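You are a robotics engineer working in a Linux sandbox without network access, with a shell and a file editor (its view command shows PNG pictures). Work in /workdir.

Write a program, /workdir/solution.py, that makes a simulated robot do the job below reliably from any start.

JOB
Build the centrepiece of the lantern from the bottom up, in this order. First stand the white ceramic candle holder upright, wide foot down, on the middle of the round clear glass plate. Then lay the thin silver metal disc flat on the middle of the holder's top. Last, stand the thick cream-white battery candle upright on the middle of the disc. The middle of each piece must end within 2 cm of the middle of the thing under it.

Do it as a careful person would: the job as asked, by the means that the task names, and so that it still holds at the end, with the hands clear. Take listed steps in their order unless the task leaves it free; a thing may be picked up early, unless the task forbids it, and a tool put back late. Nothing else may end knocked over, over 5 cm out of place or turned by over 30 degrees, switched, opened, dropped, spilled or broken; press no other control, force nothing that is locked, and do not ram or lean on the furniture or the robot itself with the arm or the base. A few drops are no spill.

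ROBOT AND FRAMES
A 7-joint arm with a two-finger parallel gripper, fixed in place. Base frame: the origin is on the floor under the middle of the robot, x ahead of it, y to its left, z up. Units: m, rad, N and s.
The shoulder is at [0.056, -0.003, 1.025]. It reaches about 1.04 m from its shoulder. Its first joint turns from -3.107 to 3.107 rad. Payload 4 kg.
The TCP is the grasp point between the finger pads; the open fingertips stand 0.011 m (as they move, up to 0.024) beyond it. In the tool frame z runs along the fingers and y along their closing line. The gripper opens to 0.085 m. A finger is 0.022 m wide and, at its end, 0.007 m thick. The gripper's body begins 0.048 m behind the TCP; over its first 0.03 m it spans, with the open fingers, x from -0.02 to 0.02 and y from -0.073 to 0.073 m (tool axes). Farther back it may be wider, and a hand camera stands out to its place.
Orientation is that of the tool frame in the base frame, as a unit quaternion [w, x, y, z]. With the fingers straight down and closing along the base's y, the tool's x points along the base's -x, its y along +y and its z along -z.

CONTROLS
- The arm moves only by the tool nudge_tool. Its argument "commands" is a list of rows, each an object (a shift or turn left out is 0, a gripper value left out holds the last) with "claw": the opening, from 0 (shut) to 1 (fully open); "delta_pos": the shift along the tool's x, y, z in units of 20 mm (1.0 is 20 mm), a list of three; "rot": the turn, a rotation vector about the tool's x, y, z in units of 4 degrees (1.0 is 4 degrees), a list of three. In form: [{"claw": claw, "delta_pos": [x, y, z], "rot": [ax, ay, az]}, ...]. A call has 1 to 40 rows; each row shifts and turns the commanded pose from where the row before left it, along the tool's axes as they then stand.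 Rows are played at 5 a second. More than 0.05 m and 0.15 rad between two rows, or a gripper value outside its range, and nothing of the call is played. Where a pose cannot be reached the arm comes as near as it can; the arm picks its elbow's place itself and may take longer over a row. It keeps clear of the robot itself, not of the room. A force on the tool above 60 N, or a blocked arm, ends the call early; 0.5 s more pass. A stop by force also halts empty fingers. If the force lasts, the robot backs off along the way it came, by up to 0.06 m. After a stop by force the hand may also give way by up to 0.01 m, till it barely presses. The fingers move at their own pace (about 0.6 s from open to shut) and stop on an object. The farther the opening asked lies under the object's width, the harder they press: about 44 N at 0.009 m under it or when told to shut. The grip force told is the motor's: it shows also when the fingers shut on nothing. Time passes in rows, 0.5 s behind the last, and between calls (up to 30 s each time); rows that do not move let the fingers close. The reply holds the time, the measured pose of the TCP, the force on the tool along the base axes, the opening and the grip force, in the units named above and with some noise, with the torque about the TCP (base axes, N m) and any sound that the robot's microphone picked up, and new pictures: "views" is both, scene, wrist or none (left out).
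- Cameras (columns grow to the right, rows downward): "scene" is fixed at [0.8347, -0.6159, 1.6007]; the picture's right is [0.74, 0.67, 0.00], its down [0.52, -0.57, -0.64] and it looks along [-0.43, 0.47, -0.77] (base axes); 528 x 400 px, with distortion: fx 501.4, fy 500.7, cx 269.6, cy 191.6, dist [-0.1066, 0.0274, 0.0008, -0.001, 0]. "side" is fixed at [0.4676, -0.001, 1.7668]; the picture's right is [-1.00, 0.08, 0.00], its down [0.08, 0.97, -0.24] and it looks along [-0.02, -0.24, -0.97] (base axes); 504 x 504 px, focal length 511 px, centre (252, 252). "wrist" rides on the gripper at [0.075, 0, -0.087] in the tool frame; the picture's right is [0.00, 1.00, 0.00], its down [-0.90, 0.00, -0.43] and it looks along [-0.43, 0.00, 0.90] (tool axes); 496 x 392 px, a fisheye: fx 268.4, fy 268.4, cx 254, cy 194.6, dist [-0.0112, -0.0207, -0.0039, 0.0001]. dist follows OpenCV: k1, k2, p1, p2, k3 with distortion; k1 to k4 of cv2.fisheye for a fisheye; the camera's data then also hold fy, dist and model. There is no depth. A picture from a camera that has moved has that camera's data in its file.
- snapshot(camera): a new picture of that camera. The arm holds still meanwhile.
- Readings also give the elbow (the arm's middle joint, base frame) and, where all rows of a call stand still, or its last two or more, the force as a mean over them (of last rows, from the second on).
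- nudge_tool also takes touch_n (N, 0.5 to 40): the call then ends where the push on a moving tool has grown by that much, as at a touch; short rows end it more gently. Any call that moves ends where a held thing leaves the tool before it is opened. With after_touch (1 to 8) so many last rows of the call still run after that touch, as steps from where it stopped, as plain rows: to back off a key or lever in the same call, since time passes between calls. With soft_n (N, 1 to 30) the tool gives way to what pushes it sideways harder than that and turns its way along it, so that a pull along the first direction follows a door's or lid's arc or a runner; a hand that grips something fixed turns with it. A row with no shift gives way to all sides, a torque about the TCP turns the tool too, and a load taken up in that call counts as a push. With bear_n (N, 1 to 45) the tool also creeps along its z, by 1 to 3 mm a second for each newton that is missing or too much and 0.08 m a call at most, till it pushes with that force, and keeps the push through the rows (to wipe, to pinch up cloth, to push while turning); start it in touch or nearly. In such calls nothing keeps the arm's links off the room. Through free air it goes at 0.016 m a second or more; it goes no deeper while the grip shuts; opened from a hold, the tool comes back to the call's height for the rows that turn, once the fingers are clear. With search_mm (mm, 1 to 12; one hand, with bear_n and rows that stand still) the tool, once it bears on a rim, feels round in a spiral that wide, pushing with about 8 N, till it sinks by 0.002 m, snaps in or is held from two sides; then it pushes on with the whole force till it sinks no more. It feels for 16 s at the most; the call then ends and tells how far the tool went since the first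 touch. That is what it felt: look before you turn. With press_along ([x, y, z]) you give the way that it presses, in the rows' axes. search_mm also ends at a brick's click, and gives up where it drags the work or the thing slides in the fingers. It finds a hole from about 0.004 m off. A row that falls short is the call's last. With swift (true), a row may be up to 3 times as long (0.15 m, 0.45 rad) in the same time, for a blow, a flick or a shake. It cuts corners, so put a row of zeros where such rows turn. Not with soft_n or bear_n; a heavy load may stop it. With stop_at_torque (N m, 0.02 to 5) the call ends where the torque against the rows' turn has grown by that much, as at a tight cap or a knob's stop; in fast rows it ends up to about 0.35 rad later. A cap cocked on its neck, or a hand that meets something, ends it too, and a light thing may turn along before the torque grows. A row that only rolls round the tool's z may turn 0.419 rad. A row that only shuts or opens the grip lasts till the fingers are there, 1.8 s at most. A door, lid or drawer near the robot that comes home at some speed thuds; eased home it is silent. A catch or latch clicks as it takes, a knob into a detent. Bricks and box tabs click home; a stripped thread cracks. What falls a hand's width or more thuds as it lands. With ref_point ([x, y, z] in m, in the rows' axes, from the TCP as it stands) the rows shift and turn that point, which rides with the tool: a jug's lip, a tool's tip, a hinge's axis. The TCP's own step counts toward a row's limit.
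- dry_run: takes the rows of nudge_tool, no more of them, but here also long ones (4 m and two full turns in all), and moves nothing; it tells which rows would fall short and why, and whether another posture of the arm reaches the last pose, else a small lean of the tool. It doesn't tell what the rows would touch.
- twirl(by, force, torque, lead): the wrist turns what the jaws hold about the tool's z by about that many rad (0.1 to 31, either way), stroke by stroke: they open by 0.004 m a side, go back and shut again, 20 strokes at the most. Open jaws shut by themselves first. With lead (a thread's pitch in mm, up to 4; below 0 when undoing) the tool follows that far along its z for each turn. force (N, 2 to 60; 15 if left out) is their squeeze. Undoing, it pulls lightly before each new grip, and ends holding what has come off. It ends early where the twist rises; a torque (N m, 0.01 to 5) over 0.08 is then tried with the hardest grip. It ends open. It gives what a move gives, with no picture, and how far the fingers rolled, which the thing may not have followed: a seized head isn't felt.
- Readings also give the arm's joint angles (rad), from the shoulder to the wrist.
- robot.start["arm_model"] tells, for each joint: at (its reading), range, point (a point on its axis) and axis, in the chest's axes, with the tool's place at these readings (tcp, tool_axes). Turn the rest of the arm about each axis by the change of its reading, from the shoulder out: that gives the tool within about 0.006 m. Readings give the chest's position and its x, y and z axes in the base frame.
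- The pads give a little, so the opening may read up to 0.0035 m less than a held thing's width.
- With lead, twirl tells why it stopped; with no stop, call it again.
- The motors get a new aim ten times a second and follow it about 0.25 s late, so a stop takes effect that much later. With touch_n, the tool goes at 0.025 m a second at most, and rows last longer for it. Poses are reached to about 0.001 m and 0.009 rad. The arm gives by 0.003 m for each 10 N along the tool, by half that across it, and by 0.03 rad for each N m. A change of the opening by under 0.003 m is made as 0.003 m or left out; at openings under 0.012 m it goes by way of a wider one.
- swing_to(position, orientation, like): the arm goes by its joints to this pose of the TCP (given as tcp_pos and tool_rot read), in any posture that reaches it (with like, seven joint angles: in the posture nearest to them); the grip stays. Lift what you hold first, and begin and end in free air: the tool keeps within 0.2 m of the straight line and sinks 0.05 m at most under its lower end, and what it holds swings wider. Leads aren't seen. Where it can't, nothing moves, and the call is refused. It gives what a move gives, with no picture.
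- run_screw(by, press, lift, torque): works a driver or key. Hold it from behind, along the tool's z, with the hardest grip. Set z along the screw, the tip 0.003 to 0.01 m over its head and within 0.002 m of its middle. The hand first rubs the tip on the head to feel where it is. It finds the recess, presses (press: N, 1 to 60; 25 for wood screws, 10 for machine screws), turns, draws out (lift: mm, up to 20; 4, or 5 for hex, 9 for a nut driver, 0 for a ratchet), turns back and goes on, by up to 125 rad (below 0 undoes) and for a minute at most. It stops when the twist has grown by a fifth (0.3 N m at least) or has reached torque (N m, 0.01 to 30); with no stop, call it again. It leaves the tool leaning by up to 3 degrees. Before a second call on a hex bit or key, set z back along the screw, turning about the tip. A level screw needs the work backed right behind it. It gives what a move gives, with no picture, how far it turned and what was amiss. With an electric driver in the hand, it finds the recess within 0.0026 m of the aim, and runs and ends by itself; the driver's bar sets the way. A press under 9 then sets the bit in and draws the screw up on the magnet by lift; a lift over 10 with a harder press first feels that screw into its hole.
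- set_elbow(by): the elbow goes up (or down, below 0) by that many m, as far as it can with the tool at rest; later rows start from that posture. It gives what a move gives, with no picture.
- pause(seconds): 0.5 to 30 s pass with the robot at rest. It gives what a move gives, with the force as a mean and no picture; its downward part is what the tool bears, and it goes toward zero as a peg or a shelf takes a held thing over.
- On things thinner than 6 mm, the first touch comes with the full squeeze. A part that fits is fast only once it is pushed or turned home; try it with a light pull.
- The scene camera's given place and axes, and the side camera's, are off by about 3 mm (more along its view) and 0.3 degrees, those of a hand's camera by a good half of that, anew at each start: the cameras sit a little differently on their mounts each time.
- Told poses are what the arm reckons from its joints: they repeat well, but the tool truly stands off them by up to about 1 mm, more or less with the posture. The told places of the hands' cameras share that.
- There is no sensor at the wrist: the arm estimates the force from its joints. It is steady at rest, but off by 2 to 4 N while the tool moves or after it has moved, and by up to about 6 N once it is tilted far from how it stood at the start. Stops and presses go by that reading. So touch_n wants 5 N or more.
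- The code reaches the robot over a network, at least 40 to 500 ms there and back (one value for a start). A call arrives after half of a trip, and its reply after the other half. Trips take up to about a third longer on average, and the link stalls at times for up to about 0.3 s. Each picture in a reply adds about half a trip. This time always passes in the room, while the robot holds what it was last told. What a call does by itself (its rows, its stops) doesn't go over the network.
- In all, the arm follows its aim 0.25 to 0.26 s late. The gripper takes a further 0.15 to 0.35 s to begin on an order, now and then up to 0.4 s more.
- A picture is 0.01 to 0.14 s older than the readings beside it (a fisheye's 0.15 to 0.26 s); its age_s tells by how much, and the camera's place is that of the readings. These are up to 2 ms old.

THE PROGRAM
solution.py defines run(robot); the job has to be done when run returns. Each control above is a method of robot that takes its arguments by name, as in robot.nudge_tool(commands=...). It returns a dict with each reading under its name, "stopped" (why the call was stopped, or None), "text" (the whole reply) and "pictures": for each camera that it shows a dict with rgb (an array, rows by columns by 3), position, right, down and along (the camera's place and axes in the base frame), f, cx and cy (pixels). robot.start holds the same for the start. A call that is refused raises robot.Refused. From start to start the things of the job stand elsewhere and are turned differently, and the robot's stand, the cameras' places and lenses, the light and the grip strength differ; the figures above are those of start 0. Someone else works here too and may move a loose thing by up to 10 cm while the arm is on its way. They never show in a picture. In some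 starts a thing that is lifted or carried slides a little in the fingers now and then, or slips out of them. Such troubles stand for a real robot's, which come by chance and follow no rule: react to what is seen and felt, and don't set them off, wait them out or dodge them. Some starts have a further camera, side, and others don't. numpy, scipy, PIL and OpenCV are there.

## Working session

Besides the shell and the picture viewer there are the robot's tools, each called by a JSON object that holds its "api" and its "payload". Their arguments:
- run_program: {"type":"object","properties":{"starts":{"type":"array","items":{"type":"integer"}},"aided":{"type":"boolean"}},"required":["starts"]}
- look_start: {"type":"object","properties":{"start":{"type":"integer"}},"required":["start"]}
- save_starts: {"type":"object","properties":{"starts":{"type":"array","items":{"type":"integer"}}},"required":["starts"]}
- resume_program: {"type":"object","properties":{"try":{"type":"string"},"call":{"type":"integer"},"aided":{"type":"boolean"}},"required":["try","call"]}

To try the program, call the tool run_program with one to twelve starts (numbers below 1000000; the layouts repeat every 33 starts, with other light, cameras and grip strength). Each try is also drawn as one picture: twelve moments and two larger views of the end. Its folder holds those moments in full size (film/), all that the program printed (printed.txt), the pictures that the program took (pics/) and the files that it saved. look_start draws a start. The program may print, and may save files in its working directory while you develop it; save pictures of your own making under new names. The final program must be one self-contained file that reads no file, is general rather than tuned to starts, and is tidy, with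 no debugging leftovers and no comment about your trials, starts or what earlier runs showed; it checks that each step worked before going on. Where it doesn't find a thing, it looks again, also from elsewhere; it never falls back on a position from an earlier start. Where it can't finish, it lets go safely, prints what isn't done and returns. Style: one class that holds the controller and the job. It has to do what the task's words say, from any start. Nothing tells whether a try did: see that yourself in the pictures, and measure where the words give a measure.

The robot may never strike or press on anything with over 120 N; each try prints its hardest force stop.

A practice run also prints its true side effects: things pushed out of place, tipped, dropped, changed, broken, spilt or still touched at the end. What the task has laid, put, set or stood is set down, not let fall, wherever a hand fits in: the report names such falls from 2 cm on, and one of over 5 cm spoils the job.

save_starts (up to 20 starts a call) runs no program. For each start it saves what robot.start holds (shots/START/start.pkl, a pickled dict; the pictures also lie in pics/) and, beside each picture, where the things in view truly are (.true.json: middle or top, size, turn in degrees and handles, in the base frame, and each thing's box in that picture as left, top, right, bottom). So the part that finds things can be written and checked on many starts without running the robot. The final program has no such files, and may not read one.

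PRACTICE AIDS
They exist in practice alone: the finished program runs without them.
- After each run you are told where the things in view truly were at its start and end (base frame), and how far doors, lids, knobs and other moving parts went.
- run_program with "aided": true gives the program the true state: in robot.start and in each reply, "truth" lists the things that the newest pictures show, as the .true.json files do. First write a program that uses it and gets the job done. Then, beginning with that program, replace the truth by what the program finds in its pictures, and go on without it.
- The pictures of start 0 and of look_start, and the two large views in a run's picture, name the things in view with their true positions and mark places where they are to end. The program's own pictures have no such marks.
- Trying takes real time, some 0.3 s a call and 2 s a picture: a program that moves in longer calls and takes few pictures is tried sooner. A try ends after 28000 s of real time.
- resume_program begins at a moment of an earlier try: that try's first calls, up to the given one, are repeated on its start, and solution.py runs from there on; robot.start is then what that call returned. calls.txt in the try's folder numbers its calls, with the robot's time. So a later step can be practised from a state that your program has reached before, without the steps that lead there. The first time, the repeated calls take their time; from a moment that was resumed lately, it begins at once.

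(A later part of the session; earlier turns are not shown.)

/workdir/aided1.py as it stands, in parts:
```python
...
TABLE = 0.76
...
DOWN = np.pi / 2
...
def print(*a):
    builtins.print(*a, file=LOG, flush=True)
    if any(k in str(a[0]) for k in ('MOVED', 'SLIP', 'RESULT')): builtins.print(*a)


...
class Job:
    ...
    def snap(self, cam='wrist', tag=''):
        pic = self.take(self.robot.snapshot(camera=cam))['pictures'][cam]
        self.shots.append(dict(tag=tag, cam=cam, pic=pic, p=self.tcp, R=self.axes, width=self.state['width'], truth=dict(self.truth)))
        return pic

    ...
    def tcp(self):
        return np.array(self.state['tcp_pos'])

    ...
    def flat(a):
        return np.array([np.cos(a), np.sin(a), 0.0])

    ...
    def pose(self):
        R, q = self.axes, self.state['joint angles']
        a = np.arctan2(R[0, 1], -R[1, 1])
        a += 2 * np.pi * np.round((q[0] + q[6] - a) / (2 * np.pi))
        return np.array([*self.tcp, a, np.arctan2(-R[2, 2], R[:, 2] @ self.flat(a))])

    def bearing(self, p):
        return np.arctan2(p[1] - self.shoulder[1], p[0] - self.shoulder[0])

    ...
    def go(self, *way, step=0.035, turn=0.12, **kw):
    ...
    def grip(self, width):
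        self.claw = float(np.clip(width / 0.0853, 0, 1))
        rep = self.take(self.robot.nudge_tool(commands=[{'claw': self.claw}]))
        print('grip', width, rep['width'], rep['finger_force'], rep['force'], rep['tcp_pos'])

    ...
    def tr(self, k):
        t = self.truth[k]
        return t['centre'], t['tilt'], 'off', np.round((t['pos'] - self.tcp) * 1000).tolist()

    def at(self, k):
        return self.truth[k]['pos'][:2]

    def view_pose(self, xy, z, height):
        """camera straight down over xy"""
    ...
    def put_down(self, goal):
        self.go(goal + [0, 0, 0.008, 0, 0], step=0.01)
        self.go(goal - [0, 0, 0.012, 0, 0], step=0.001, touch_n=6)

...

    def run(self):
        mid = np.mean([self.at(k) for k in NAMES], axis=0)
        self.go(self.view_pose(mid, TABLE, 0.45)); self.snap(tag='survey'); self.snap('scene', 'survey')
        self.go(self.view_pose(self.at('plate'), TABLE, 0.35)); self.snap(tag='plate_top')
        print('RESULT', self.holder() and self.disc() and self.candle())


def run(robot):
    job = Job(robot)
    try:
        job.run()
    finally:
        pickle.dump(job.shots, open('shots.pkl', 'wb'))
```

```bash
cd /workdir; cut -c1-210 runs/007_start0/log.txt | sed 's/  */ /g; s/the force on the tool changed by as much.*/TOUCH/'
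```

```text
go [ 0.553 -0.263 1.099 -0.49 1.134] err [0. 1. 1. 6. 2.] F [-0.5, 0.4, 1.1] w 0.0853 0.1 q [-0.87 0.33 -0.55 1.43 0.25 1. -0.18] t 5.3 []
go [ 0.62 -0.028 0.999 -0.051 1.134] err [ 1. -1. -1. -9. -1.] F [-0.7, -1.4, -0.8] w 0.0853 0.1 q [-0.47 0.43 -0.6 1.66 0.43 0.72 -0.36] t 8.2 []
go [ 0.54 -0.329 1.015 -0.601 1.134] err [ 1. -0. -1. 5. -2.] F [1.7, -0.9, 0.7] w 0.0853 0.1 q [-0.93 0.44 -0.49 1.55 0.32 0.78 -0.25] t 11.0 []
plan 0.9032151681524333 [[ 0.566 -0.347 0.863 0.271 0.349]
 [ 0.541 -0.17 0.865 0.459 0.349]
 [ 0.651 -0.03 0.867 0.647 0.349]]
swing [-1.26 0.64 0. 1.73 1.79 -1.29 -0.8 ] [-1.264, 0.644, -0.005, 1.73, 1.794, -1.293, -0.808] 23.6 None
every row is in reach
go [ 0.485 -0.37 0.859 0.271 0.349] err [-1. -1. 1. 1. -8.] F [0.3, 2.7, 0.7] w 0.0853 0.0 q [-1.28 0.99 -0.02 1.76 1.68 -1.23 -0.4 ] t 25.9 []
go [ 0.566 -0.347 0.828 0.271 0.349] err [ 0. 0. -1. 1. 10.] F [0.6, 1.3, 0.4] w 0.0853 0.1 q [-1.13 1.07 -0.08 1.7 1.54 -1.1 -0.4 ] t 28.6 []
grip 0 0.0422 43.2 [0.1, 1.5, -0.1] [0.5658, -0.3471, 0.8277]
go [ 0.566 -0.347 0.863 0.271 0.349] err [ 0. 1. -0. -0. 3.] F [1.3, 1.1, -3.8] w 0.0422 43.1 q [-1.13 0.99 -0.08 1.73 1.56 -1.1 -0.45] t 32.6 []
 in hand ([0.566, -0.347, 0.851], 3, 'off', [-0.0, -1.0, -12.0])
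go [ 0.651 -0.03 0.867 0.647 0.349] err [-0. 0. -0. 2. -6.] F [0.4, 1.6, -1.5] w 0.0422 42.9 q [-0.72 0.96 -0.29 1.96 1.32 -0.93 -0.18] t 37.2 []
 in hand ([0.65, -0.031, 0.855], 5, 'off', [-1.0, -1.0, -12.0])
go [ 0.652 -0.029 0.84 0.647 0.349] err [-0. 0. 2. 3. -1.] F [0.9, 1.8, 2.5] w 0.0415 41.2 q [-0.71 1.02 -0.28 1.94 1.3 -0.94 -0.12] t 39.2 []
go [ 0.652 -0.029 0.82 0.647 0.349] err [-0. -1. 21. 3. -3.] F [2.0, 1.3, 2.4] w 0.0415 41.7 q [-0.72 1.03 -0.28 1.94 1.3 -0.94 -0.13] t 41.1 stopped in row 6: TOUCH
grip 1 0.0853 0.1 [1.7, 3.1, 1.4] [0.6513, -0.0289, 0.8411]
go [ 0.584 -0.08 0.872 0.65 0.353] err [-0. 0. 0. -1. -1.] F [2.8, 2.0, 0.4] w 0.0853 0.0 q [-0.88 0.92 -0.23 2.05 1.49 -1.02 -0.18] t 44.6 []
go [ 0.584 -0.08 1.042 0.65 0.353] err [ 0. -1. 0. -5. 1.] F [2.6, 2.0, -0.9] w 0.0853 0.1 q [-0.91 0.5 -0.25 1.98 1.7 -1.06 -0.74] t 46.3 []
swing [-0.05 0.34 0. 1.63 -0. 0.74 -0. ] [-0.065, 0.339, -0.017, 1.628, 0.009, 0.74, -0.005] 53.1 None
 placed ([0.656, -0.035, 0.822], 0, 'off', [36.0, -7.0, -198.0]) [ 0.651 -0.03 ]
go [ 0.394 -0.453 0.982 -0.935 1.134] err [ 0. -1. -0. -2. -1.] F [1.6, 0.5, 0.5] w 0.0853 0.0 q [-0.73 0.39 0.29 1.7 -0.21 0.64 0.18] t 57.3 []
go [ 0.396 -0.455 0.821 -0.935 1.571] err [ 0. 0. -0. -1. 0.] F [1.7, -0.7, 0.5] w 0.0853 0.0 q [-0.79 0.83 0.26 1.36 -0.24 0.98 0.18] t 59.7 []
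go [ 0.396 -0.455 0.781 -0.935 1.571] err [-0. -0. 0. -1. -3.] F [2.0, 0.8, 0.3] w 0.0853 0.0 q [-0.8 0.89 0.26 1.39 -0.25 0.89 0.18] t 61.4 []
go [ 0.396 -0.455 0.761 -0.935 1.571] err [-0. 0. 10. -1. -2.] F [0.9, 0.7, 1.9] w 0.0853 0.7 q [-0.8 0.9 0.25 1.4 -0.26 0.87 0.19] t 65.4 stopped in row 14: TOUCH
go [ 0.413 -0.478 0.772 -0.935 1.571] err [-0. -0. -0. -1. -3.] F [1.0, 0.5, 0.7] w 0.0853 0.2 q [-0.81 0.96 0.25 1.27 -0.26 0.94 0.18] t 67.2 []
go [ 0.413 -0.478 0.769 -0.935 1.571] err [1. 0. 2. 1. 5.] F [0.0, 1.6, 4.4] w 0.0853 0.5 q [-0.81 0.96 0.26 1.26 -0.25 0.96 0.17] t 68.5 []
grip 0.078 0.083 20.0 [2.2, 2.2, 5.0] [0.4148, -0.4785, 0.772]
go [ 0.413 -0.478 0.801 -0.935 1.571] err [-1. 0. -3. 1. 3.] F [1.2, -0.3, -1.0] w 0.083 20.1 q [-0.8 0.92 0.26 1.25 -0.24 1. 0.16] t 71.7 []
 in hand ([0.412, -0.477, 0.787], 0, 'off', [0.0, 1.0, -11.0])
go [ 0.566 -0.03 0.922 -0.059 1.571] err [-163. -436. -62. -875. -0.] F [0.9, -1.5, -0.9] w 0.0772 0.0 q [-0.8 0.81 0.27 1.27 -0.22 1.1 0.15] t 73.3 stopped in row 4: the held thing left the tool; 
SLIP disc ([0.399, -0.473, 0.762], 0, 'off', [-4.0, -7.0, -98.0])
grip 1 0.0853 0.1 [1.8, -0.4, -0.3] [0.403, -0.4661, 0.8601]
go [ 0.403 -0.466 0.88 -0.934 1.576] err [ 0. 0. 0. 0. -1.] F [1.0, -1.5, -1.2] w 0.0853 0.0 q [-0.79 0.78 0.28 1.24 -0.21 1.15 0.15] t 76.8 []
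go [ 0.62 -0.028 0.989 -0.051 1.134] err [-0. 1. 0. -3. -1.] F [0.6, -0.5, -0.2] w 0.0853 0.1 q [-0.04 0.37 0.01 1.69 -0. 0.64 0. ] t 80.9 []
 placed ([0.399, -0.473, 0.762], 0, 'off', [-220.0, -445.0, -228.0]) [ 0.656 -0.035]
go [ 0.381 -0.448 0.982 -0.949 1.134] err [ 1. -2. -2. 2. 1.] F [-0.2, 0.6, -0.2] w 0.0853 0.1 q [-0.74 0.37 0.3 1.74 -0.23 0.63 0.21] t 85.1 []
go [ 0.383 -0.45 0.821 -0.949 1.571] err [ 0. -0. -0. 2. -3.] F [1.7, -0.4, 0.7] w 0.0853 0.1 q [-0.79 0.81 0.28 1.42 -0.24 0.95 0.18] t 87.6 []
go [ 0.383 -0.45 0.781 -0.949 1.571] err [ 0. 0. 0. -2. 4.] F [0.7, 0.1, 1.0] w 0.0853 0.0 q [-0.8 0.87 0.26 1.44 -0.26 0.87 0.2 ] t 89.2 []
go [ 0.383 -0.45 0.761 -0.949 1.571] err [ 0. 0. 10. -2. 2.] F [0.7, -0.8, 2.0] w 0.0853 0.4 q [-0.81 0.88 0.26 1.45 -0.27 0.85 0.2 ] t 93.2 stopped in row 15: TOUCH
go [ 0.399 -0.473 0.771 -0.949 1.571] err [-1. 0. -0. 7. -5.] F [0.6, -0.4, -0.5] w 0.0853 0.0 q [-0.82 0.93 0.26 1.34 -0.27 0.9 0.2 ] t 95.1 []
go [ 0.399 -0.473 0.769 -0.949 1.571] err [ 0. -1. 2. -4. 2.] F [-0.5, 1.7, 4.6] w 0.0853 0.2 q [-0.82 0.94 0.26 1.32 -0.27 0.92 0.18] t 96.3 []
grip 0.078 0.083 19.6 [-1.1, -0.8, 6.3] [0.3992, -0.4742, 0.7722]
go [ 0.399 -0.473 0.801 -0.949 1.571] err [ 0. 1. -3. -4. 0.] F [1.6, 0.5, -1.1] w 0.083 18.6 q [-0.81 0.89 0.27 1.32 -0.26 0.97 0.18] t 99.6 []
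 in hand ([0.399, -0.471, 0.787], 0, 'off', [-0.0, 1.0, -11.0])
go [ 0.566 -0.03 0.922 -0.059 1.571] err [-2. 1. -0. 5. 8.] F [2.1, -1.3, 0.9] w 0.083 18.7 q [-0.04 0.58 0.03 1.48 -0.01 1.09 0.02] t 106.7 []
 in hand ([0.563, -0.029, 0.911], 1, 'off', [-2.0, 0.0, -10.0])
go [ 0.658 -0.035 0.922 -0.059 1.571] err [ 0. 0. -1. -3. 0.] F [-0.2, -0.6, -0.3] w 0.083 18.9 q [-0.04 0.78 0.03 1.08 -0.03 1.28 0.01] t 108.8 []
go [ 0.658 -0.035 0.9 -0.059 1.571] err [ 0. 0. 0. 5. -2.] F [1.1, -0.5, 0.0] w 0.083 19.2 q [-0.05 0.8 0.03 1.12 -0.02 1.22 0.02] t 110.4 []
go [ 0.658 -0.035 0.88 -0.059 1.571] err [ 0. 0. 13. 5. -2.] F [1.6, -0.7, 2.7] w 0.083 19.2 q [-0.04 0.81 0.03 1.13 -0.02 1.2 0.02] t 113.7 stopped in row 12: the force on the tool changed by as muc
grip 1 0.0853 0.0 [1.4, -0.6, 2.1] [0.6575, -0.0348, 0.8923]
go [ 0.658 -0.035 0.912 -0.054 1.569] err [-0. -0. -0. 0. 0.] F [2.3, -0.8, -1.4] w 0.0853 0.1 q [-0.04 0.79 0.03 1.1 -0.02 1.25 0.02] t 116.8 []
go [ 0.62 -0.028 0.989 -0.051 1.134] err [ 0. 0. -1. -3. 1.] F [1.4, -0.1, 0.5] w 0.0853 0.0 q [-0.03 0.37 0.02 1.69 -0. 0.65 0. ] t 119.3 []
 placed ([0.656, -0.034, 0.882], 0, 'off', [36.0, -6.0, -106.0]) [ 0.656 -0.035]
go [ 0.662 -0.242 0.979 -0.383 1.134] err [-1. 0. 1. 4. -0.] F [0.2, -1.2, -0.5] w 0.0853 0.1 q [-0.32 0.57 0.11 1.4 -0.1 0.75 0.08] t 122.8 []
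go [ 0.691 -0.254 0.9 -0.383 1.082] err [-0. -0. 0. -7. 5.] F [0.5, 0.4, 0.6] w 0.0853 0.3 q [-0.33 0.7 0.09 1.44 -0.12 0.52 0.09] t 124.4 []
go [ 0.691 -0.254 0.82 -0.383 1.082] err [ 0. 1. -0. 5. 1.] F [0.4, -2.3, -0.1] w 0.0853 0.0 q [-0.35 0.82 0.06 1.52 -0.13 0.32 0.12] t 126.8 []
grip 0.062 0.0724 40.1 [-0.1, -0.9, 2.2] [0.6922, -0.2539, 0.8202]
go [ 0.691 -0.254 0.85 -0.383 1.082] err [-0. 0. -1. -4. -2.] F [1.7, 0.2, -1.5] w 0.0724 40.1 q [-0.34 0.77 0.08 1.5 -0.13 0.38 0.1 ] t 130.6 []
 in hand ([0.69, -0.253, 0.84], 0, 'off', [-1.0, 1.0, -9.0])
go [ 0.566 -0.029 0.972 -0.057 1.082] err [-0. 0. 0. -3. 2.] F [0.0, -0.5, -1.8] w 0.0724 39.6 q [-0.05 0.26 0.01 1.94 -0.01 0.45 0.01] t 135.7 []
 in hand ([0.565, -0.028, 0.963], 0, 'off', [-1.0, 1.0, -10.0])
go [ 0.657 -0.035 0.972 -0.057 1.082] err [ 1. -0. 1. 6. -7.] F [0.8, 1.4, -1.5] w 0.0724 40.3 q [-0.06 0.44 0.01 1.66 -0.02 0.55 0.03] t 138.5 []
go [ 0.657 -0.035 0.95 -0.057 1.082] err [-1. -0. -0. -4. 6.] F [0.3, 0.6, -1.4] w 0.0724 40.1 q [-0.05 0.47 0.02 1.69 -0.02 0.5 0.02] t 140.2 []
go [ 0.657 -0.035 0.93 -0.057 1.082] err [ 0. -0. 13. -4. 2.] F [1.1, -1.6, 1.3] w 0.0724 40.5 q [-0.05 0.48 0.01 1.7 -0.02 0.47 0.02] t 143.2 stopped in row 11: the force on the tool changed by as mu
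grip 1 0.0853 0.1 [1.4, -1.7, 1.4] [0.6571, -0.035, 0.9434]
go [ 0.624 -0.033 1.005 -0.062 1.084] err [-1. -0. -0. 0. 0.] F [0.5, -0.3, -0.5] w 0.0853 0.2 q [-0.05 0.34 0.02 1.7 -0.01 0.61 0.01] t 146.2 []
go [ 0.62 -0.028 1.069 -0.051 1.134] err [ 0. -0. -2. 3. 1.] F [1.4, 0.4, 0.7] w 0.0853 0.0 q [-0.04 0.3 0.02 1.52 -0. 0.88 0.01] t 148.0 []
 placed ([0.656, -0.035, 0.935], 0, 'off', [36.0, -6.0, -133.0]) [ 0.656 -0.034]
RESULT True
```

View /workdir/runs/007_start0/film.png

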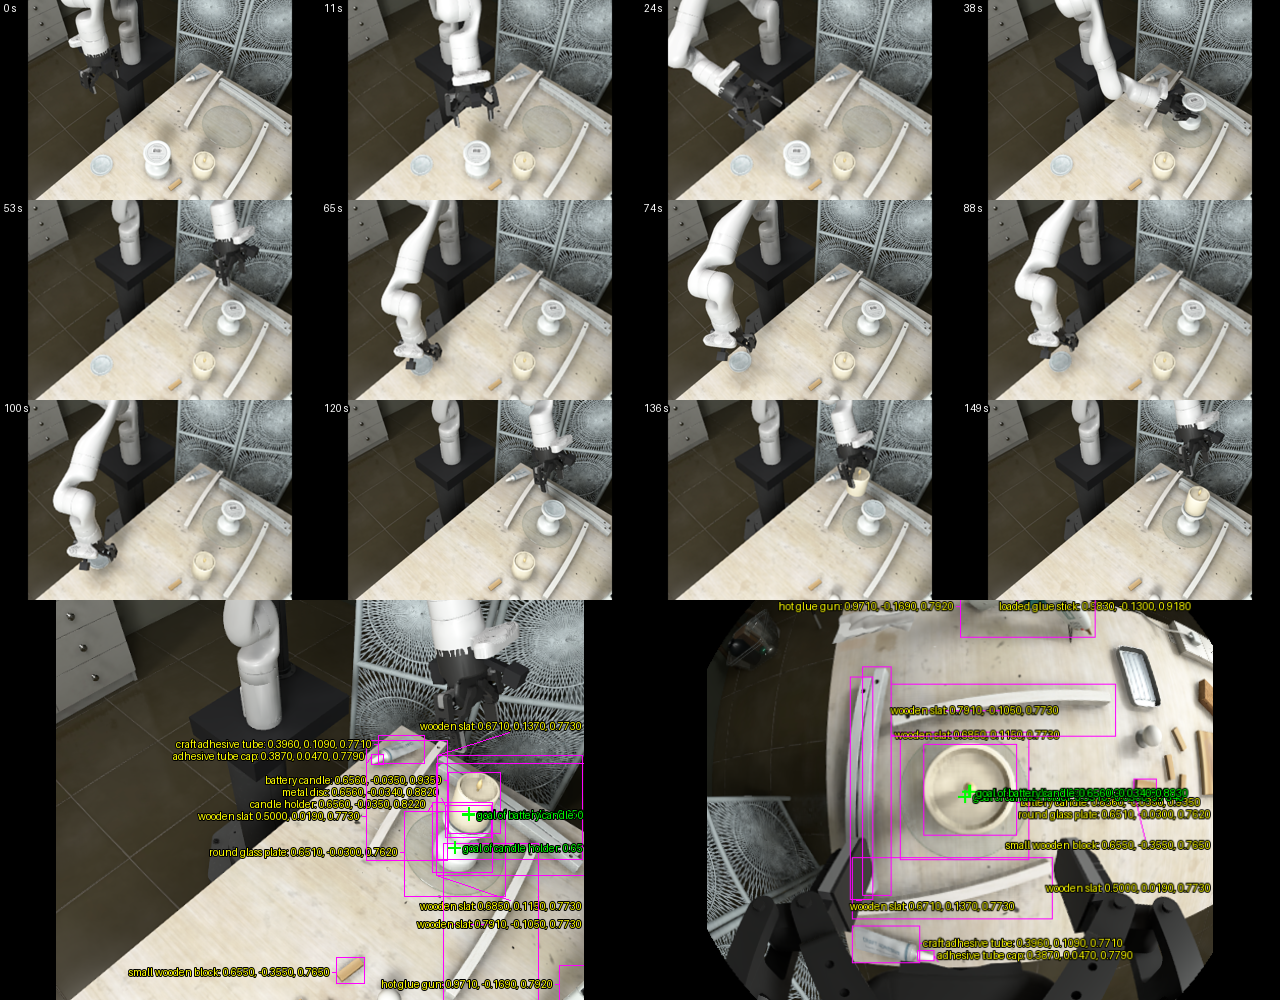

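{"api": "run_program", "payload": {"starts": [2,3,4,5,6,7,8,9], "aided": true}}

```text
start 2: the program ran to its end; ended at 107 s after 73 calls; force stops 0; side effects: none; picture: runs/008_start2/film.png
truly, at the start (base frame, m): candle holder middle [0.108, -0.481, 0.818], turned -113.0 degrees; round glass plate top [0.475, -0.446, 0.764], turned -45.0 degrees; metal disc middle [0.004, -0.605, 0.762], turned -164.0 degrees; battery candle middle [0.328, -0.634, 0.811], turned 156.0 degrees; metal disc top [0.004, -0.605, 0.763], turned -164.0 degrees; wooden slat middle [0.403, -0.304, 0.773], turned 56.0 degrees; adhesive tube cap middle [0.342, -0.205, 0.779], turned -54.0 degrees; craft adhesive tube middle [0.393, -0.168, 0.771], turned -54.0 degrees; round glass plate middle [0.475, -0.446, 0.762], turned -45.0 degrees; wooden slat middle [0.601, -0.368, 0.773], turned -50.0 degrees; wooden slat middle [0.607, -0.342, 0.773], turned -50.0 degrees
truly, at the end (base frame, m): candle holder middle [0.476, -0.446, 0.822], turned -85.0 degrees; round glass plate top [0.475, -0.446, 0.764], turned -45.0 degrees; metal disc middle [0.476, -0.446, 0.882], turned -116.0 degrees; battery candle middle [0.476, -0.447, 0.935], turned 177.0 degrees; metal disc top [0.476, -0.446, 0.883], turned -116.0 degrees; round glass plate middle [0.475, -0.446, 0.762], turned -45.0 degrees; wooden slat middle [0.403, -0.304, 0.773], turned 56.0 degrees; wooden slat middle [0.601, -0.368, 0.773], turned -50.0 degrees; wooden slat middle [0.607, -0.342, 0.773], turned -50.0 degrees; wooden slat middle [0.521, -0.598, 0.773], turned 51.0 degrees; adhesive tube cap middle [0.342, -0.205, 0.779], turned -54.0 degrees; craft adhesive tube middle [0.393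, -0.168, 0.771], turned -54.0 degrees; loaded glue stick middle [0.638, -0.751, 0.918], slid to 0.0 (shut 0.0, open 0.134); hot glue gun middle [0.603, -0.771, 0.792], turned 29.0 degrees; small wooden block middle [0.248, -0.679, 0.765], turned 35.0 degrees
truly, parts that move: loaded glue stick slides from 0 (shut) to 134 (open) mm: 0 at the start, 0 to 0 on the way, 0 at the end; battery candle button slides from 0 (shut) to 3 (open) mm: -0 at the start, -0 to -0 on the way, -0 at the end; glue gun trigger turns from 0 (shut) to 20 (open) degrees: -0 at the start, -0 to -0 on the way, -0 at the end
RESULT True

start 3: the program ran to its end; ended at 103 s after 73 calls; force stops 0; side effects: none; picture: runs/008_start3/film.png
truly, at the start (base frame, m): candle holder middle [0.426, -0.302, 0.818], turned 87.0 degrees; round glass plate top [0.601, -0.08, 0.764], turned 0.0 degrees; metal disc middle [0.338, -0.486, 0.762], turned 94.0 degrees; battery candle middle [0.575, -0.311, 0.811], turned -3.0 degrees; metal disc top [0.338, -0.486, 0.763], turned 94.0 degrees
truly, at the end (base frame, m): candle holder middle [0.601, -0.079, 0.822], turned 118.0 degrees; round glass plate top [0.601, -0.08, 0.764], turned 0.0 degrees; metal disc middle [0.602, -0.079, 0.882], turned 146.0 degrees; battery candle middle [0.602, -0.079, 0.935], turned 19.0 degrees; metal disc top [0.602, -0.079, 0.883], turned 146.0 degrees; round glass plate middle [0.601, -0.08, 0.762], turned 0.0 degrees; wooden slat middle [0.45, -0.031, 0.773], turned 101.0 degrees; wooden slat middle [0.635, 0.065, 0.773], turned -5.0 degrees; wooden slat middle [0.621, 0.087, 0.773], turned -5.0 degrees; wooden slat middle [0.741, -0.155, 0.773], turned 96.0 degrees;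 adhesive tube cap middle [0.337, -0.003, 0.779], turned -9.0 degrees; craft adhesive tube middle [0.346, 0.059, 0.771], turned -9.0 degrees; loaded glue stick middle [0.933, -0.18, 0.918], slid to 0.0 (shut 0.0, open 0.134); hot glue gun middle [0.921, -0.219, 0.792], turned 74.0 degrees; small wooden block middle [0.605, -0.405, 0.765], turned 80.0 degrees
truly, parts that move: loaded glue stick slides from 0 (shut) to 134 (open) mm: 0 at the start, 0 to 0 on the way, 0 at the end; battery candle button slides from 0 (shut) to 3 (open) mm: -0 at the start, -0 to -0 on the way, -0 at the end; glue gun trigger turns from 0 (shut) to 20 (open) degrees: -0 at the start, -0 to -0 on the way, -0 at the end
RESULT True

start 4: the program ran to its end; ended at 168 s after 83 calls; force stops 0; side effects: none; picture: runs/008_start4/film.png
truly, at the start (base frame, m): candle holder middle [0.034, -0.481, 0.818], turned 77.0 degrees; round glass plate top [0.369, -0.482, 0.764], turned -45.0 degrees; metal disc middle [-0.002, -0.617, 0.762], turned -116.0 degrees; battery candle middle [0.211, -0.644, 0.811], turned 18.0 degrees; metal disc top [-0.002, -0.617, 0.763], turned -116.0 degrees; wooden slat middle [0.297, -0.34, 0.773], turned 56.0 degrees; adhesive tube cap middle [0.236, -0.24, 0.779], turned -54.0 degrees; round glass plate middle [0.369, -0.482, 0.762], turned -45.0 degrees; craft adhesive tube middle [0.287, -0.203, 0.771], turned -54.0 degrees; battery candle button middle [0.174, -0.656, 0.778], slid to -0.0 (shut 0.0, open 0.003); wooden slat middle [0.495, -0.403, 0.773], turned -50.0 degrees; wooden slat middle [0.501, -0.378, 0.773], turned -50.0 degrees; wooden slat middle [0.415, -0.633, 0.773], turned 51.0 degrees
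truly, at the end (base frame, m): candle holder middle [0.369, -0.482, 0.822], turned 82.0 degrees; round glass plate top [0.369, -0.482, 0.764], turned -45.0 degrees; metal disc middle [0.369, -0.482, 0.882], turned -78.0 degrees; battery candle middle [0.369, -0.482, 0.935], turned 38.0 degrees; metal disc top [0.369, -0.482, 0.883], turned -78.0 degrees; battery candle button middle [0.339, -0.506, 0.901], slid to -0.0 (shut 0.0, open 0.003); round glass plate middle [0.369, -0.482, 0.762], turned -45.0 degrees; wooden slat middle [0.297, -0.34, 0.773], turned 56.0 degrees; wooden slat middle [0.495, -0.403, 0.773], turned -50.0 degrees; wooden slat middle [0.501, -0.378, 0.773], turned -50.0 degrees; wooden slat middle [0.415, -0.633, 0.773], turned 51.0 degrees; adhesive tube cap middle [0.236, -0.24, 0.779], turned -54.0 degrees; craft adhesive tube middle [0.287, -0.203, 0.771], turned -54.0 degrees; loaded glue stick middle [0.532, -0.787, 0.918], slid to 0.0 (shut 0.0, open 0.134); hot glue gun middle [0.497, -0.806, 0.792], turned 29.0 degrees
truly, parts that move: battery candle button slides from 0 (shut) to 3 (open) mm: -0 at the start, -0 to -0 on the way, -0 at the end; loaded glue stick slides from 0 (shut) to 134 (open) mm: 0 at the start, 0 to 0 on the way, 0 at the end; glue gun trigger turns from 0 (shut) to 20 (open) degrees: -0 at the start, -0 to -0 on the way, -0 at the end
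   MOVED holder [ 0.034 -0.481  0.818] [ 0.11  -0.458  0.818] 0 tcp [-0.0285, -0.4235, 0.8587] 27.9
RESULT True

start 5: the program crashed; ended at 40 s after 27 calls; force stops 0; side effects: none; picture: runs/008_start5/film.png
truly, at the start (base frame, m): candle holder middle [0.159, -0.463, 0.818], turned -137.0 degrees; round glass plate top [0.439, -0.552, 0.764], turned -45.0 degrees; metal disc middle [0.083, -0.687, 0.762], turned 7.0 degrees; battery candle middle [0.299, -0.753, 0.811], turned 135.0 degrees; metal disc top [0.083, -0.687, 0.763], turned 7.0 degrees
truly, at the end (base frame, m): candle holder middle [0.439, -0.552, 0.822], turned -135.0 degrees; round glass plate top [0.439, -0.552, 0.764], turned -45.0 degrees; metal disc middle [0.083, -0.687, 0.762], turned 7.0 degrees; battery candle middle [0.299, -0.753, 0.811], turned 135.0 degrees; metal disc top [0.083, -0.687, 0.763], turned 7.0 degrees; wooden slat middle [0.367, -0.41, 0.773], turned 56.0 degrees; round glass plate middle [0.439, -0.552, 0.762], turned -45.0 degrees; adhesive tube cap middle [0.307, -0.311, 0.779], turned -54.0 degrees; wooden slat middle [0.565, -0.474, 0.773], turned -50.0 degrees; wooden slat middle [0.572, -0.448, 0.773], turned -50.0 degrees; wooden slat middle [0.486, -0.704, 0.773], turned 51.0 degrees; craft adhesive tube middle [0.357, -0.274, 0.771], turned -54.0 degrees; small wooden block middle [0.212, -0.785, 0.765], turned 35.0 degrees; wooden finial middle [0.269, -0.848, 0.785], turned -45.0 degrees; loaded glue stick middle [0.603, -0.857, 0.918], slid to 0.0 (shut 0.0, open 0.134)
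truly, parts that move: loaded glue stick slides from 0 (shut) to 134 (open) mm: 0 at the start, 0 to 0 on the way, 0 at the end; glue gun trigger turns from 0 (shut) to 20 (open) degrees: -0 at the start, -0 to -0 on the way, -0 at the end
Traceback (most recent call last):
  File "solution.py", line 337, in run
    job.run()
    ~~~~~~~^^
  File "solution.py", line 331, in run
    print('RESULT', self.holder() and self.disc() and self.candle())
                    ~~~~~~~~~~~^^
  File "solution.py", line 249, in holder
    self.swing(self.view_pose(self.at('plate'), TABLE + 0.12, 0.25), 1)
    ~~~~~~~~~~^^^^^^^^^^^^^^^^^^^^^^^^^^^^^^^^^^^^^^^^^^^^^^^^^^^^^^^^^
  File "solution.py", line 131, in swing
    rep = self.take(self.robot.swing_to(position=list(pose[:3]), orientation=quat.tolist(), like=[float(v) for v in like]))
                    ~~~~~~~~~~~~~~~~~~~^^^^^^^^^^^^^^^^^^^^^^^^^^^^^^^^^^^^^^^^^^^^^^^^^^^^^^^^^^^^^^^^^^^^^^^^^^^^^^^^^^^
Refused: it found no way there; nothing moved

start 6: the program ran to its end; ended at 113 s after 73 calls; force stops 0; side effects: none; picture: runs/008_start6/film.png
truly, at the start (base frame, m): candle holder middle [0.183, -0.36, 0.818], turned 137.0 degrees; round glass plate top [0.439, -0.482, 0.764], turned -45.0 degrees; metal disc middle [-0.003, -0.556, 0.762], turned -117.0 degrees; battery candle middle [0.309, -0.677, 0.811], turned -113.0 degrees; metal disc top [-0.003, -0.556, 0.763], turned -117.0 degrees; wooden slat middle [0.367, -0.34, 0.773], turned 56.0 degrees; adhesive tube cap middle [0.307, -0.24, 0.779], turned -54.0 degrees; round glass plate middle [0.439, -0.482, 0.762], turned -45.0 degrees; small wooden block middle [0.212, -0.714, 0.765], turned 35.0 degrees; craft adhesive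 tube middle [0.357, -0.203, 0.771], turned -54.0 degrees; wooden finial middle [0.269, -0.778, 0.785], turned -45.0 degrees
truly, at the end (base frame, m): candle holder middle [0.44, -0.483, 0.822], turned 126.0 degrees; round glass plate top [0.439, -0.482, 0.764], turned -45.0 degrees; metal disc middle [0.441, -0.485, 0.882], turned -73.0 degrees; battery candle middle [0.441, -0.486, 0.935], turned -96.0 degrees; metal disc top [0.441, -0.485, 0.883], turned -73.0 degrees; round glass plate middle [0.439, -0.482, 0.762], turned -45.0 degrees; wooden slat middle [0.367, -0.34, 0.773], turned 56.0 degrees; wooden slat middle [0.565, -0.403, 0.773], turned -50.0 degrees; wooden slat middle [0.572, -0.378, 0.773], turned -50.0 degrees; wooden slat middle [0.485, -0.633, 0.773], turned 51.0 degrees; adhesive tube cap middle [0.307, -0.24, 0.779], turned -54.0 degrees; craft adhesive tube middle [0.357, -0.203, 0.771], turned -54.0 degrees; loaded glue stick middle [0.603, -0.787, 0.918], slid to 0.0 (shut 0.0, open 0.134); hot glue gun middle [0.567, -0.806, 0.792], turned 29.0 degrees; small wooden block middle [0.212, -0.714, 0.765], turned 35.0 degrees
truly, parts that move: loaded glue stick slides from 0 (shut) to 134 (open) mm: 0 at the start, 0 to 0 on the way, 0 at the end; battery candle button slides from 0 (shut) to 3 (open) mm: -0 at the start, -0 to -0 on the way, -0 at the end; glue gun trigger turns from 0 (shut) to 20 (open) degrees: -0 at the start, -0 to -0 on the way, -0 at the end
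RESULT True

start 7: the program ran to its end; ended at 153 s after 115 calls; force stops 0; side effects: led candle was dropped, not set down; metal disc was dropped, not set down; picture: runs/008_start7/film.png
truly, at the start (base frame, m): candle holder middle [0.387, -0.429, 0.818], turned 12.0 degrees; round glass plate top [0.651, -0.03, 0.764], turned 0.0 degrees; metal disc middle [0.538, -0.429, 0.762], turned 108.0 degrees; battery candle middle [0.69, -0.258, 0.811], turned 47.0 degrees; metal disc top [0.538, -0.429, 0.763], turned 108.0 degrees
truly, at the end (base frame, m): candle holder middle [0.656, -0.031, 0.822], turned 52.0 degrees; round glass plate top [0.651, -0.03, 0.764], turned 0.0 degrees; metal disc middle [0.57, -0.018, 0.765], turned 147.0 degrees; battery candle middle [0.563, -0.012, 0.818], turned 63.0 degrees; metal disc top [0.57, -0.018, 0.767], turned 147.0 degrees; round glass plate middle [0.651, -0.03, 0.762], turned 0.0 degrees; wooden slat middle [0.504, 0.017, 0.773], turned 112.0 degrees; wooden slat middle [0.685, 0.115, 0.773], turned -5.0 degrees; wooden slat middle [0.671, 0.137, 0.773], turned -5.0 degrees; wooden slat middle [0.791, -0.105, 0.773], turned 96.0 degrees; adhesive tube cap middle [0.387, 0.047, 0.779], turned -8.0 degrees; craft adhesive tube middle [0.396, 0.109, 0.771], turned -8.0 degrees; loaded glue stick middle [0.983, -0.13, 0.918], slid to 0.0 (shut 0.0, open 0.134); hot glue gun middle [0.971, -0.169, 0.792], turned 74.0 degrees; small wooden block middle [0.655, -0.355, 0.765], turned 80.0 degrees
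truly, parts that move: loaded glue stick slides from 0 (shut) to 134 (open) mm: 0 at the start, 0 to 0 on the way, 0 at the end; battery candle button slides from 0 (shut) to 3 (open) mm: -0 at the start, -0 to -0 on the way, -0 at the end; glue gun trigger turns from 0 (shut) to 20 (open) degrees: -0 at the start, -0 to -0 on the way, -0 at the end
SLIP disc ([0.536, -0.289, 0.762], 0, 'off', [6.0, -0.0, -160.0])
SLIP disc ([0.56, -0.025, 0.766], 0, 'off', [1.0, 1.0, -155.0])
   MOVED disc [ 0.56  -0.025  0.766] [ 0.571 -0.02   0.766] 0 tcp [0.5616, -0.025, 0.7969] 106.6
RESULT True

start 8: the program ran to its end; ended at 182 s after 120 calls; force stops 1, the hardest at 77 N; side effects: candle holder tipped; metal disc tipped; led candle tipped; candle holder was dropped, not set down; led candle was dropped, not set down; candle holder was let fall 11 cm into its place; picture: runs/008_start8/film.png
truly, at the start (base frame, m): candle holder middle [0.228, -0.513, 0.818], turned -58.0 degrees; round glass plate top [0.51, -0.482, 0.764], turned -45.0 degrees; metal disc middle [0.046, -0.754, 0.762], turned 38.0 degrees; battery candle middle [0.417, -0.714, 0.811], turned -45.0 degrees; metal disc top [0.046, -0.754, 0.763], turned 38.0 degrees
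truly, at the end (base frame, m): candle holder middle [0.534, -0.454, 0.809], turned -142.0 degrees; round glass plate top [0.51, -0.482, 0.764], turned -45.0 degrees; metal disc middle [0.539, -0.569, 0.766], turned -71.0 degrees; battery candle middle [0.385, -0.775, 0.796], turned 50.0 degrees; metal disc top [0.539, -0.569, 0.764], turned -71.0 degrees; round glass plate middle [0.51, -0.482, 0.762], turned -45.0 degrees; wooden slat middle [0.438, -0.34, 0.773], turned 56.0 degrees; wooden slat middle [0.636, -0.403, 0.773], turned -50.0 degrees; wooden slat middle [0.642, -0.378, 0.773], turned -50.0 degrees; wooden slat middle [0.558, -0.635, 0.773], turned 51.0 degrees; adhesive tube cap middle [0.378, -0.24, 0.779], turned -54.0 degrees; craft adhesive tube middle [0.428, -0.203, 0.771], turned -54.0 degrees; loaded glue stick middle [0.674, -0.787, 0.918], slid to 0.0 (shut 0.0, open 0.134); hot glue gun middle [0.638, -0.806, 0.792], turned 29.0 degrees; small wooden block middle [0.283, -0.714, 0.765], turned 35.0 degrees
truly, parts that move: loaded glue stick slides from 0 (shut) to 134 (open) mm: 0 at the start, 0 to 0 on the way, 0 at the end; battery candle button slides from 0 (shut) to 3 (open) mm: -0 at the start, -0 to -0 on the way, -0 at the end; glue gun stand turns from 0 (shut) to 120 (open) degrees: -0 at the start, -0 to -0 on the way, -0 at the end; glue gun trigger turns from 0 (shut) to 20 (open) degrees: -0 at the start, -0 to -0 on the way, -0 at the end
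SLIP disc ([0.048, -0.755, 0.762], 0, 'off', [2.0, -5.0, -46.0])
SLIP disc ([0.51, -0.482, 0.882], 0, 'off', [-1.0, 1.0, -15.0])
   MOVED holder [ 0.513 -0.484  0.822] [ 0.527 -0.5    0.822] 0 tcp [0.5104, -0.4822, 0.8455] 128.4
   MOVED disc [ 0.514 -0.485  0.882] [ 0.529 -0.502  0.882] 0 tcp [0.5104, -0.4822, 0.8455] 128.4
   MOVED holder [ 0.475 -0.449  0.928] [ 0.503 -0.481  0.809] 90 tcp [0.4597, -0.432, 0.9518] 145.9
   MOVED disc [ 0.478 -0.452  0.987] [ 0.553 -0.576  0.778] 163 tcp [0.4597, -0.432, 0.9518] 145.9
   MOVED holder [ 0.508 -0.476  0.808] [ 0.533 -0.454  0.809] 90 tcp [0.5449, -0.5749, 0.9294] 177.5
   MOVED candle [ 0.545 -0.575  0.92 ] [ 0.402 -0.755  0.796] 90 tcp [0.5449, -0.5749, 0.9294] 177.5
   MOVED candle [ 0.402 -0.755  0.796] [ 0.385 -0.775  0.796] 90 tcp [0.5229, -0.5502, 0.9911] 179.4
RESULT True

start 9: the program ran to its end; ended at 121 s after 78 calls; force stops 0; side effects: none; picture: runs/008_start9/film.png
truly, at the start (base frame, m): candle holder middle [0.427, -0.471, 0.818], turned -179.0 degrees; round glass plate top [0.601, -0.03, 0.764], turned 0.0 degrees; metal disc middle [0.351, -0.24, 0.762], turned -80.0 degrees; battery candle middle [0.643, -0.265, 0.811], turned -47.0 degrees; metal disc top [0.351, -0.24, 0.763], turned -80.0 degrees
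truly, at the end (base frame, m): candle holder middle [0.6, -0.03, 0.822], turned -140.0 degrees; round glass plate top [0.601, -0.03, 0.764], turned 0.0 degrees; metal disc middle [0.601, -0.029, 0.882], turned -59.0 degrees; battery candle middle [0.601, -0.028, 0.935], turned -30.0 degrees; metal disc top [0.601, -0.029, 0.883], turned -59.0 degrees; round glass plate middle [0.601, -0.03, 0.762], turned 0.0 degrees; wooden slat middle [0.45, 0.019, 0.773], turned 101.0 degrees; wooden slat middle [0.635, 0.115, 0.773], turned -5.0 degrees; wooden slat middle [0.621, 0.137, 0.773], turned -5.0 degrees; wooden slat middle [0.741, -0.105, 0.773], turned 96.0 degrees; adhesive tube cap middle [0.337, 0.047, 0.779], turned -9.0 degrees; craft adhesive tube middle [0.346, 0.109, 0.771], turned -9.0 degrees; loaded glue stick middle [0.933, -0.13, 0.918], slid to 0.0 (shut 0.0, open 0.134); hot glue gun middle [0.921, -0.169, 0.792], turned 74.0 degrees; small wooden block middle [0.605, -0.355, 0.765], turned 80.0 degrees
truly, parts that move: loaded glue stick slides from 0 (shut) to 134 (open) mm: 0 at the start, 0 to 0 on the way, 0 at the end; battery candle button slides from 0 (shut) to 3 (open) mm: -0 at the start, -0 to -0 on the way, -0 at the end; glue gun trigger turns from 0 (shut) to 20 (open) degrees: -0 at the start, -0 to -0 on the way, -0 at the end
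   MOVED disc [ 0.351 -0.24   0.762] [ 0.356 -0.222  0.762] 0 tcp [0.3298, -0.2214, 0.8201] 61.7
   MOVED disc [ 0.356 -0.222  0.762] [ 0.365 -0.198  0.762] 0 tcp [0.3298, -0.2214, 0.8201] 61.7
   MOVED disc [ 0.365 -0.198  0.762] [ 0.381 -0.145  0.762] 0 tcp [0.3288, -0.2223, 0.9219] 63.4
RESULT True
```

```bash
cd /workdir; for d in runs/007_start1 runs/008_start*; do echo $d; grep -E 'in hand|SLIP|^grip 0.078|left the tool' $d/log.txt | sed -E 's/^go .*err/go err/; s/q \[.*\] t/t/; s/  */ /g; s/\(\[[^]]*\], /(/' | cut -c1-110 | tr '\n' '|' | sed 's/ in hand //g; s/.off., //g; s/\.0\([],]\)/\1/g'; echo; done
```

```text
runs/007_start1
(0, [0, -0, -10])|(2, [-1, 0, -11])|grip 0.078 0.0829 18.8 [-0.6, 0.4, 4.4] [0.1285, -0.4415, 0.7722]|(1, [0, 1, -11])|(1, [-1, 1, -11])|(0, [-1, 1, -10])|(0, [-1, 1, -10])|
runs/008_start2
(0, [1, -1, -10])|(0, [0, -0, -9])|grip 0.078 0.0828 11.4 [-0.2, -1.3, 5.1] [0.004, -0.6059, 0.7722]|(0, [0, 1, -10])|(0, [0, 1, -10])|(0, [1, 0, -9])|(1, [-0, 0, -9])|
runs/008_start3
(0, [0, 0, -10])|(1, [-0, -0, -10])|grip 0.078 0.0828 15.8 [0, 1.7, 7.7] [0.3396, -0.4862, 0.7723]|(1, [0, -0, -11])|(0, [-1, -0, -11])|(0, [0, -1, -9])|(0, [1, 0, -8])|
runs/008_start4
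(0, [-0, -1, -10])|(0, [0, -2, -10])|grip 0.078 0.0823 16.2 [0.6, -0.9, 3.5] [-0.0018, -0.6185, 0.771]|(0, [0, 1, -10])|(0, [-1, -0, -9])|(0, [-0, -1, -9])|(0, [-0, -0, -9])|
runs/008_start5
(1, [-1, -1, -10])|(0, [-0, -1, -9])|
runs/008_start6
(0, [1, -1, -10])|(0, [1, -1, -9])|grip 0.078 0.083 15.6 [0.2, 0.7, 8] [-0.0025, -0.557, 0.772]|(0, [-0, 1, -11])|(0, [-1, 1, -11])|(0, [-1, -1, -9])|(0, [0, -0, -8])|
runs/008_start7
(0, [0, 0, -12])|(0, [-1, -0, -11])|grip 0.078 0.0828 19.1 [0.4, -1.8, 3.3] [0.5378, -0.4293, 0.7721]|(0, [0, 1, -11])|go err [ -31. -264. 1. -471. 4.] F [-0.9, -1.5, -0.2] w 0.0768 0.0 t 68.3 stopped in row 14: the held thing le|SLIP disc (0, [6, -0, -160])|grip 0.078 0.0825 20.4 [0.1, 0.3, 5.7] [0.5372, -0.2893, 0.7721]|(1, [0, 1, -11])|go err [-2. -1. -1. 1. -0.] F [-0.8, -0.9, -0.8] w 0.0764 0.1 t 93.9 stopped in row 20: the held thing left th|SLIP disc (0, [1, 1, -155])|grip 0.078 0.0802 5.7 [-1.9, -3.5, 10.5] [0.5607, -0.0277, 0.7979]|(0, [12, 5, -52])|(0, [5, 8, -180])|(0, [-0, 1, -9])|(0, [1, 1, -10])|
runs/008_start8
(1, [0, -0, -10])|(0, [-0, -1, -11])|grip 0.078 0.0828 23.3 [0, 2.5, 5.6] [0.0461, -0.7544, 0.7737]|(0, [2, -1, -37])|go err [-403. -334. -115. -769. -122.] F [1.8, 1.2, 0.2] w 0.0785 0.1 t 70.7 stopped in row 1: the held thing |SLIP disc (0, [2, -5, -46])|grip 0.078 0.0828 23.6 [0.3, 0.1, 6.2] [0.0476, -0.7548, 0.7737]|(0, [-0, -1, -12])|(6, [-1, 1, -12])|go err [ 0. -1. 16. 5. -1.] F [2.2, 0.2, 0.3] w 0.0785 0.1 t 112.4 stopped in row 7: the held thing left the t|SLIP disc (0, [-1, 1, -15])|grip 0.078 0.0848 29.2 [-0.2, 1.6, 11.5] [0.5112, -0.4827, 0.8455]|(2, [19, -20, 36])|(1, [19, -20, 35])|(0, [-0, 0, -10])|(0, [0, 1, -10])|
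runs/008_start9
(0, [-0, 0, -10])|(1, [0, -1, -9])|grip 0.078 0.0828 15.4 [-3.5, 0.2, 7.1] [0.3815, -0.1454, 0.7722]|(1, [0, 1, -10])|(1, [-0, 0, -11])|(1, [-0, 1, -9])|(0, [0, -1, -16])|
```

```bash
cd /workdir; python3 - <<'E'
s=open('aided1.py').read()
s=s[:s.index("    def run(self):")]+'''
    def run(self):
        self.go(self.view_pose(self.at('disc'), TABLE + 0.003, 0.33)); self.snap()
        t_hold = 0
        n = 0
        while t_hold < 70 and n < 7:
            n += 1
            self.grip(1)
            xy = self.at('disc')
            g = np.array([*xy, TABLE + 0.011, self.bearing(xy), DOWN])
            land = g - [*(0.028 * self.flat(g[3])), 0, 0]
            self.go(land + [0, 0, 0.05, 0, 0]); self.robot.pause(seconds=2); self.snap()
            if np.linalg.norm(self.at('disc') - g[:2]) > 0.005: continue
            self.go(land + [0, 0, 0.01, 0, 0], step=0.015)
            self.go(land - [0, 0, 0.01, 0, 0], step=0.001, touch_n=5)
            g[2] = self.tcp[2]
            self.go(g + [0, 0, 0.0007, 0, 0], step=0.005)
            self.go(g - [0, 0, 0.002, 0, 0], step=0.005)
            self.grip(0.077)
            t0 = self.state['clock']
            try:
                self.go(g + [0, 0, 0.035, 0, 0], step=0.01)
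                while self.state['clock'] - t0 + t_hold < 70:
                    self.go(*[g + [0, 0.03 * k, 0.04, 0, 0] for k in (1, -1, 1, -1, 1, -1)], step=0.015)
                self.put_down(g + [0, 0, 0.001, 0, 0])
                print('RESULT disc held', round(self.state['clock'] - t0, 1))
            except Slip:
                print('SLIP disc after', round(self.state['clock'] - t0, 1))
            t_hold += self.state['clock'] - t0
            self.grip(1); self.go(g + [0, 0, 0.08, 0, 0]); self.snap()
        self.go(self.pose() + [0, 0, 0.15, 0, 0])
        for n in range(2):
            self.go(self.view_pose(self.at('candle'), TABLE + 0.08, 0.25)); self.snap()
            xy = self.at('candle')
            g = np.array([*xy, TABLE + 0.06, self.bearing(xy), np.radians(62)])
            self.go(g + [0, 0, 0.08, 0, 0]); self.robot.pause(seconds=2); self.snap()
            g[:2] = self.at('candle'); self.go(g + [0, 0, 0.08, 0, 0])
            self.go(g, step=0.015); self.grip(0.06)
            out = []
            try:
                self.go(g + [0, 0, 0.05, 0, 0], step=0.01)
                for k in range(8):
                    self.go(*[g + [0, 0.03 * k, 0.06, 0, 0] for k in (1, -1, 1, 0)], step=0.015); self.snap()
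                    out.append((self.tr('candle')[1], *[int(v) for v in self.tr('candle')[3]]))
                self.go(g + [0, 0, 0.03, 0, 0]); self.go(g - [0, 0, 0.01, 0, 0], step=0.002, touch_n=6)
            except Slip:
                out.append('slip')
            print('RESULT candle', out)
            self.grip(1); self.go(g + [0, 0, 0.1, 0, 0])


def run(robot):
    Job(robot).run()
'''
open('solution.py','w').write(s)
E
```

```text
(no output)
```

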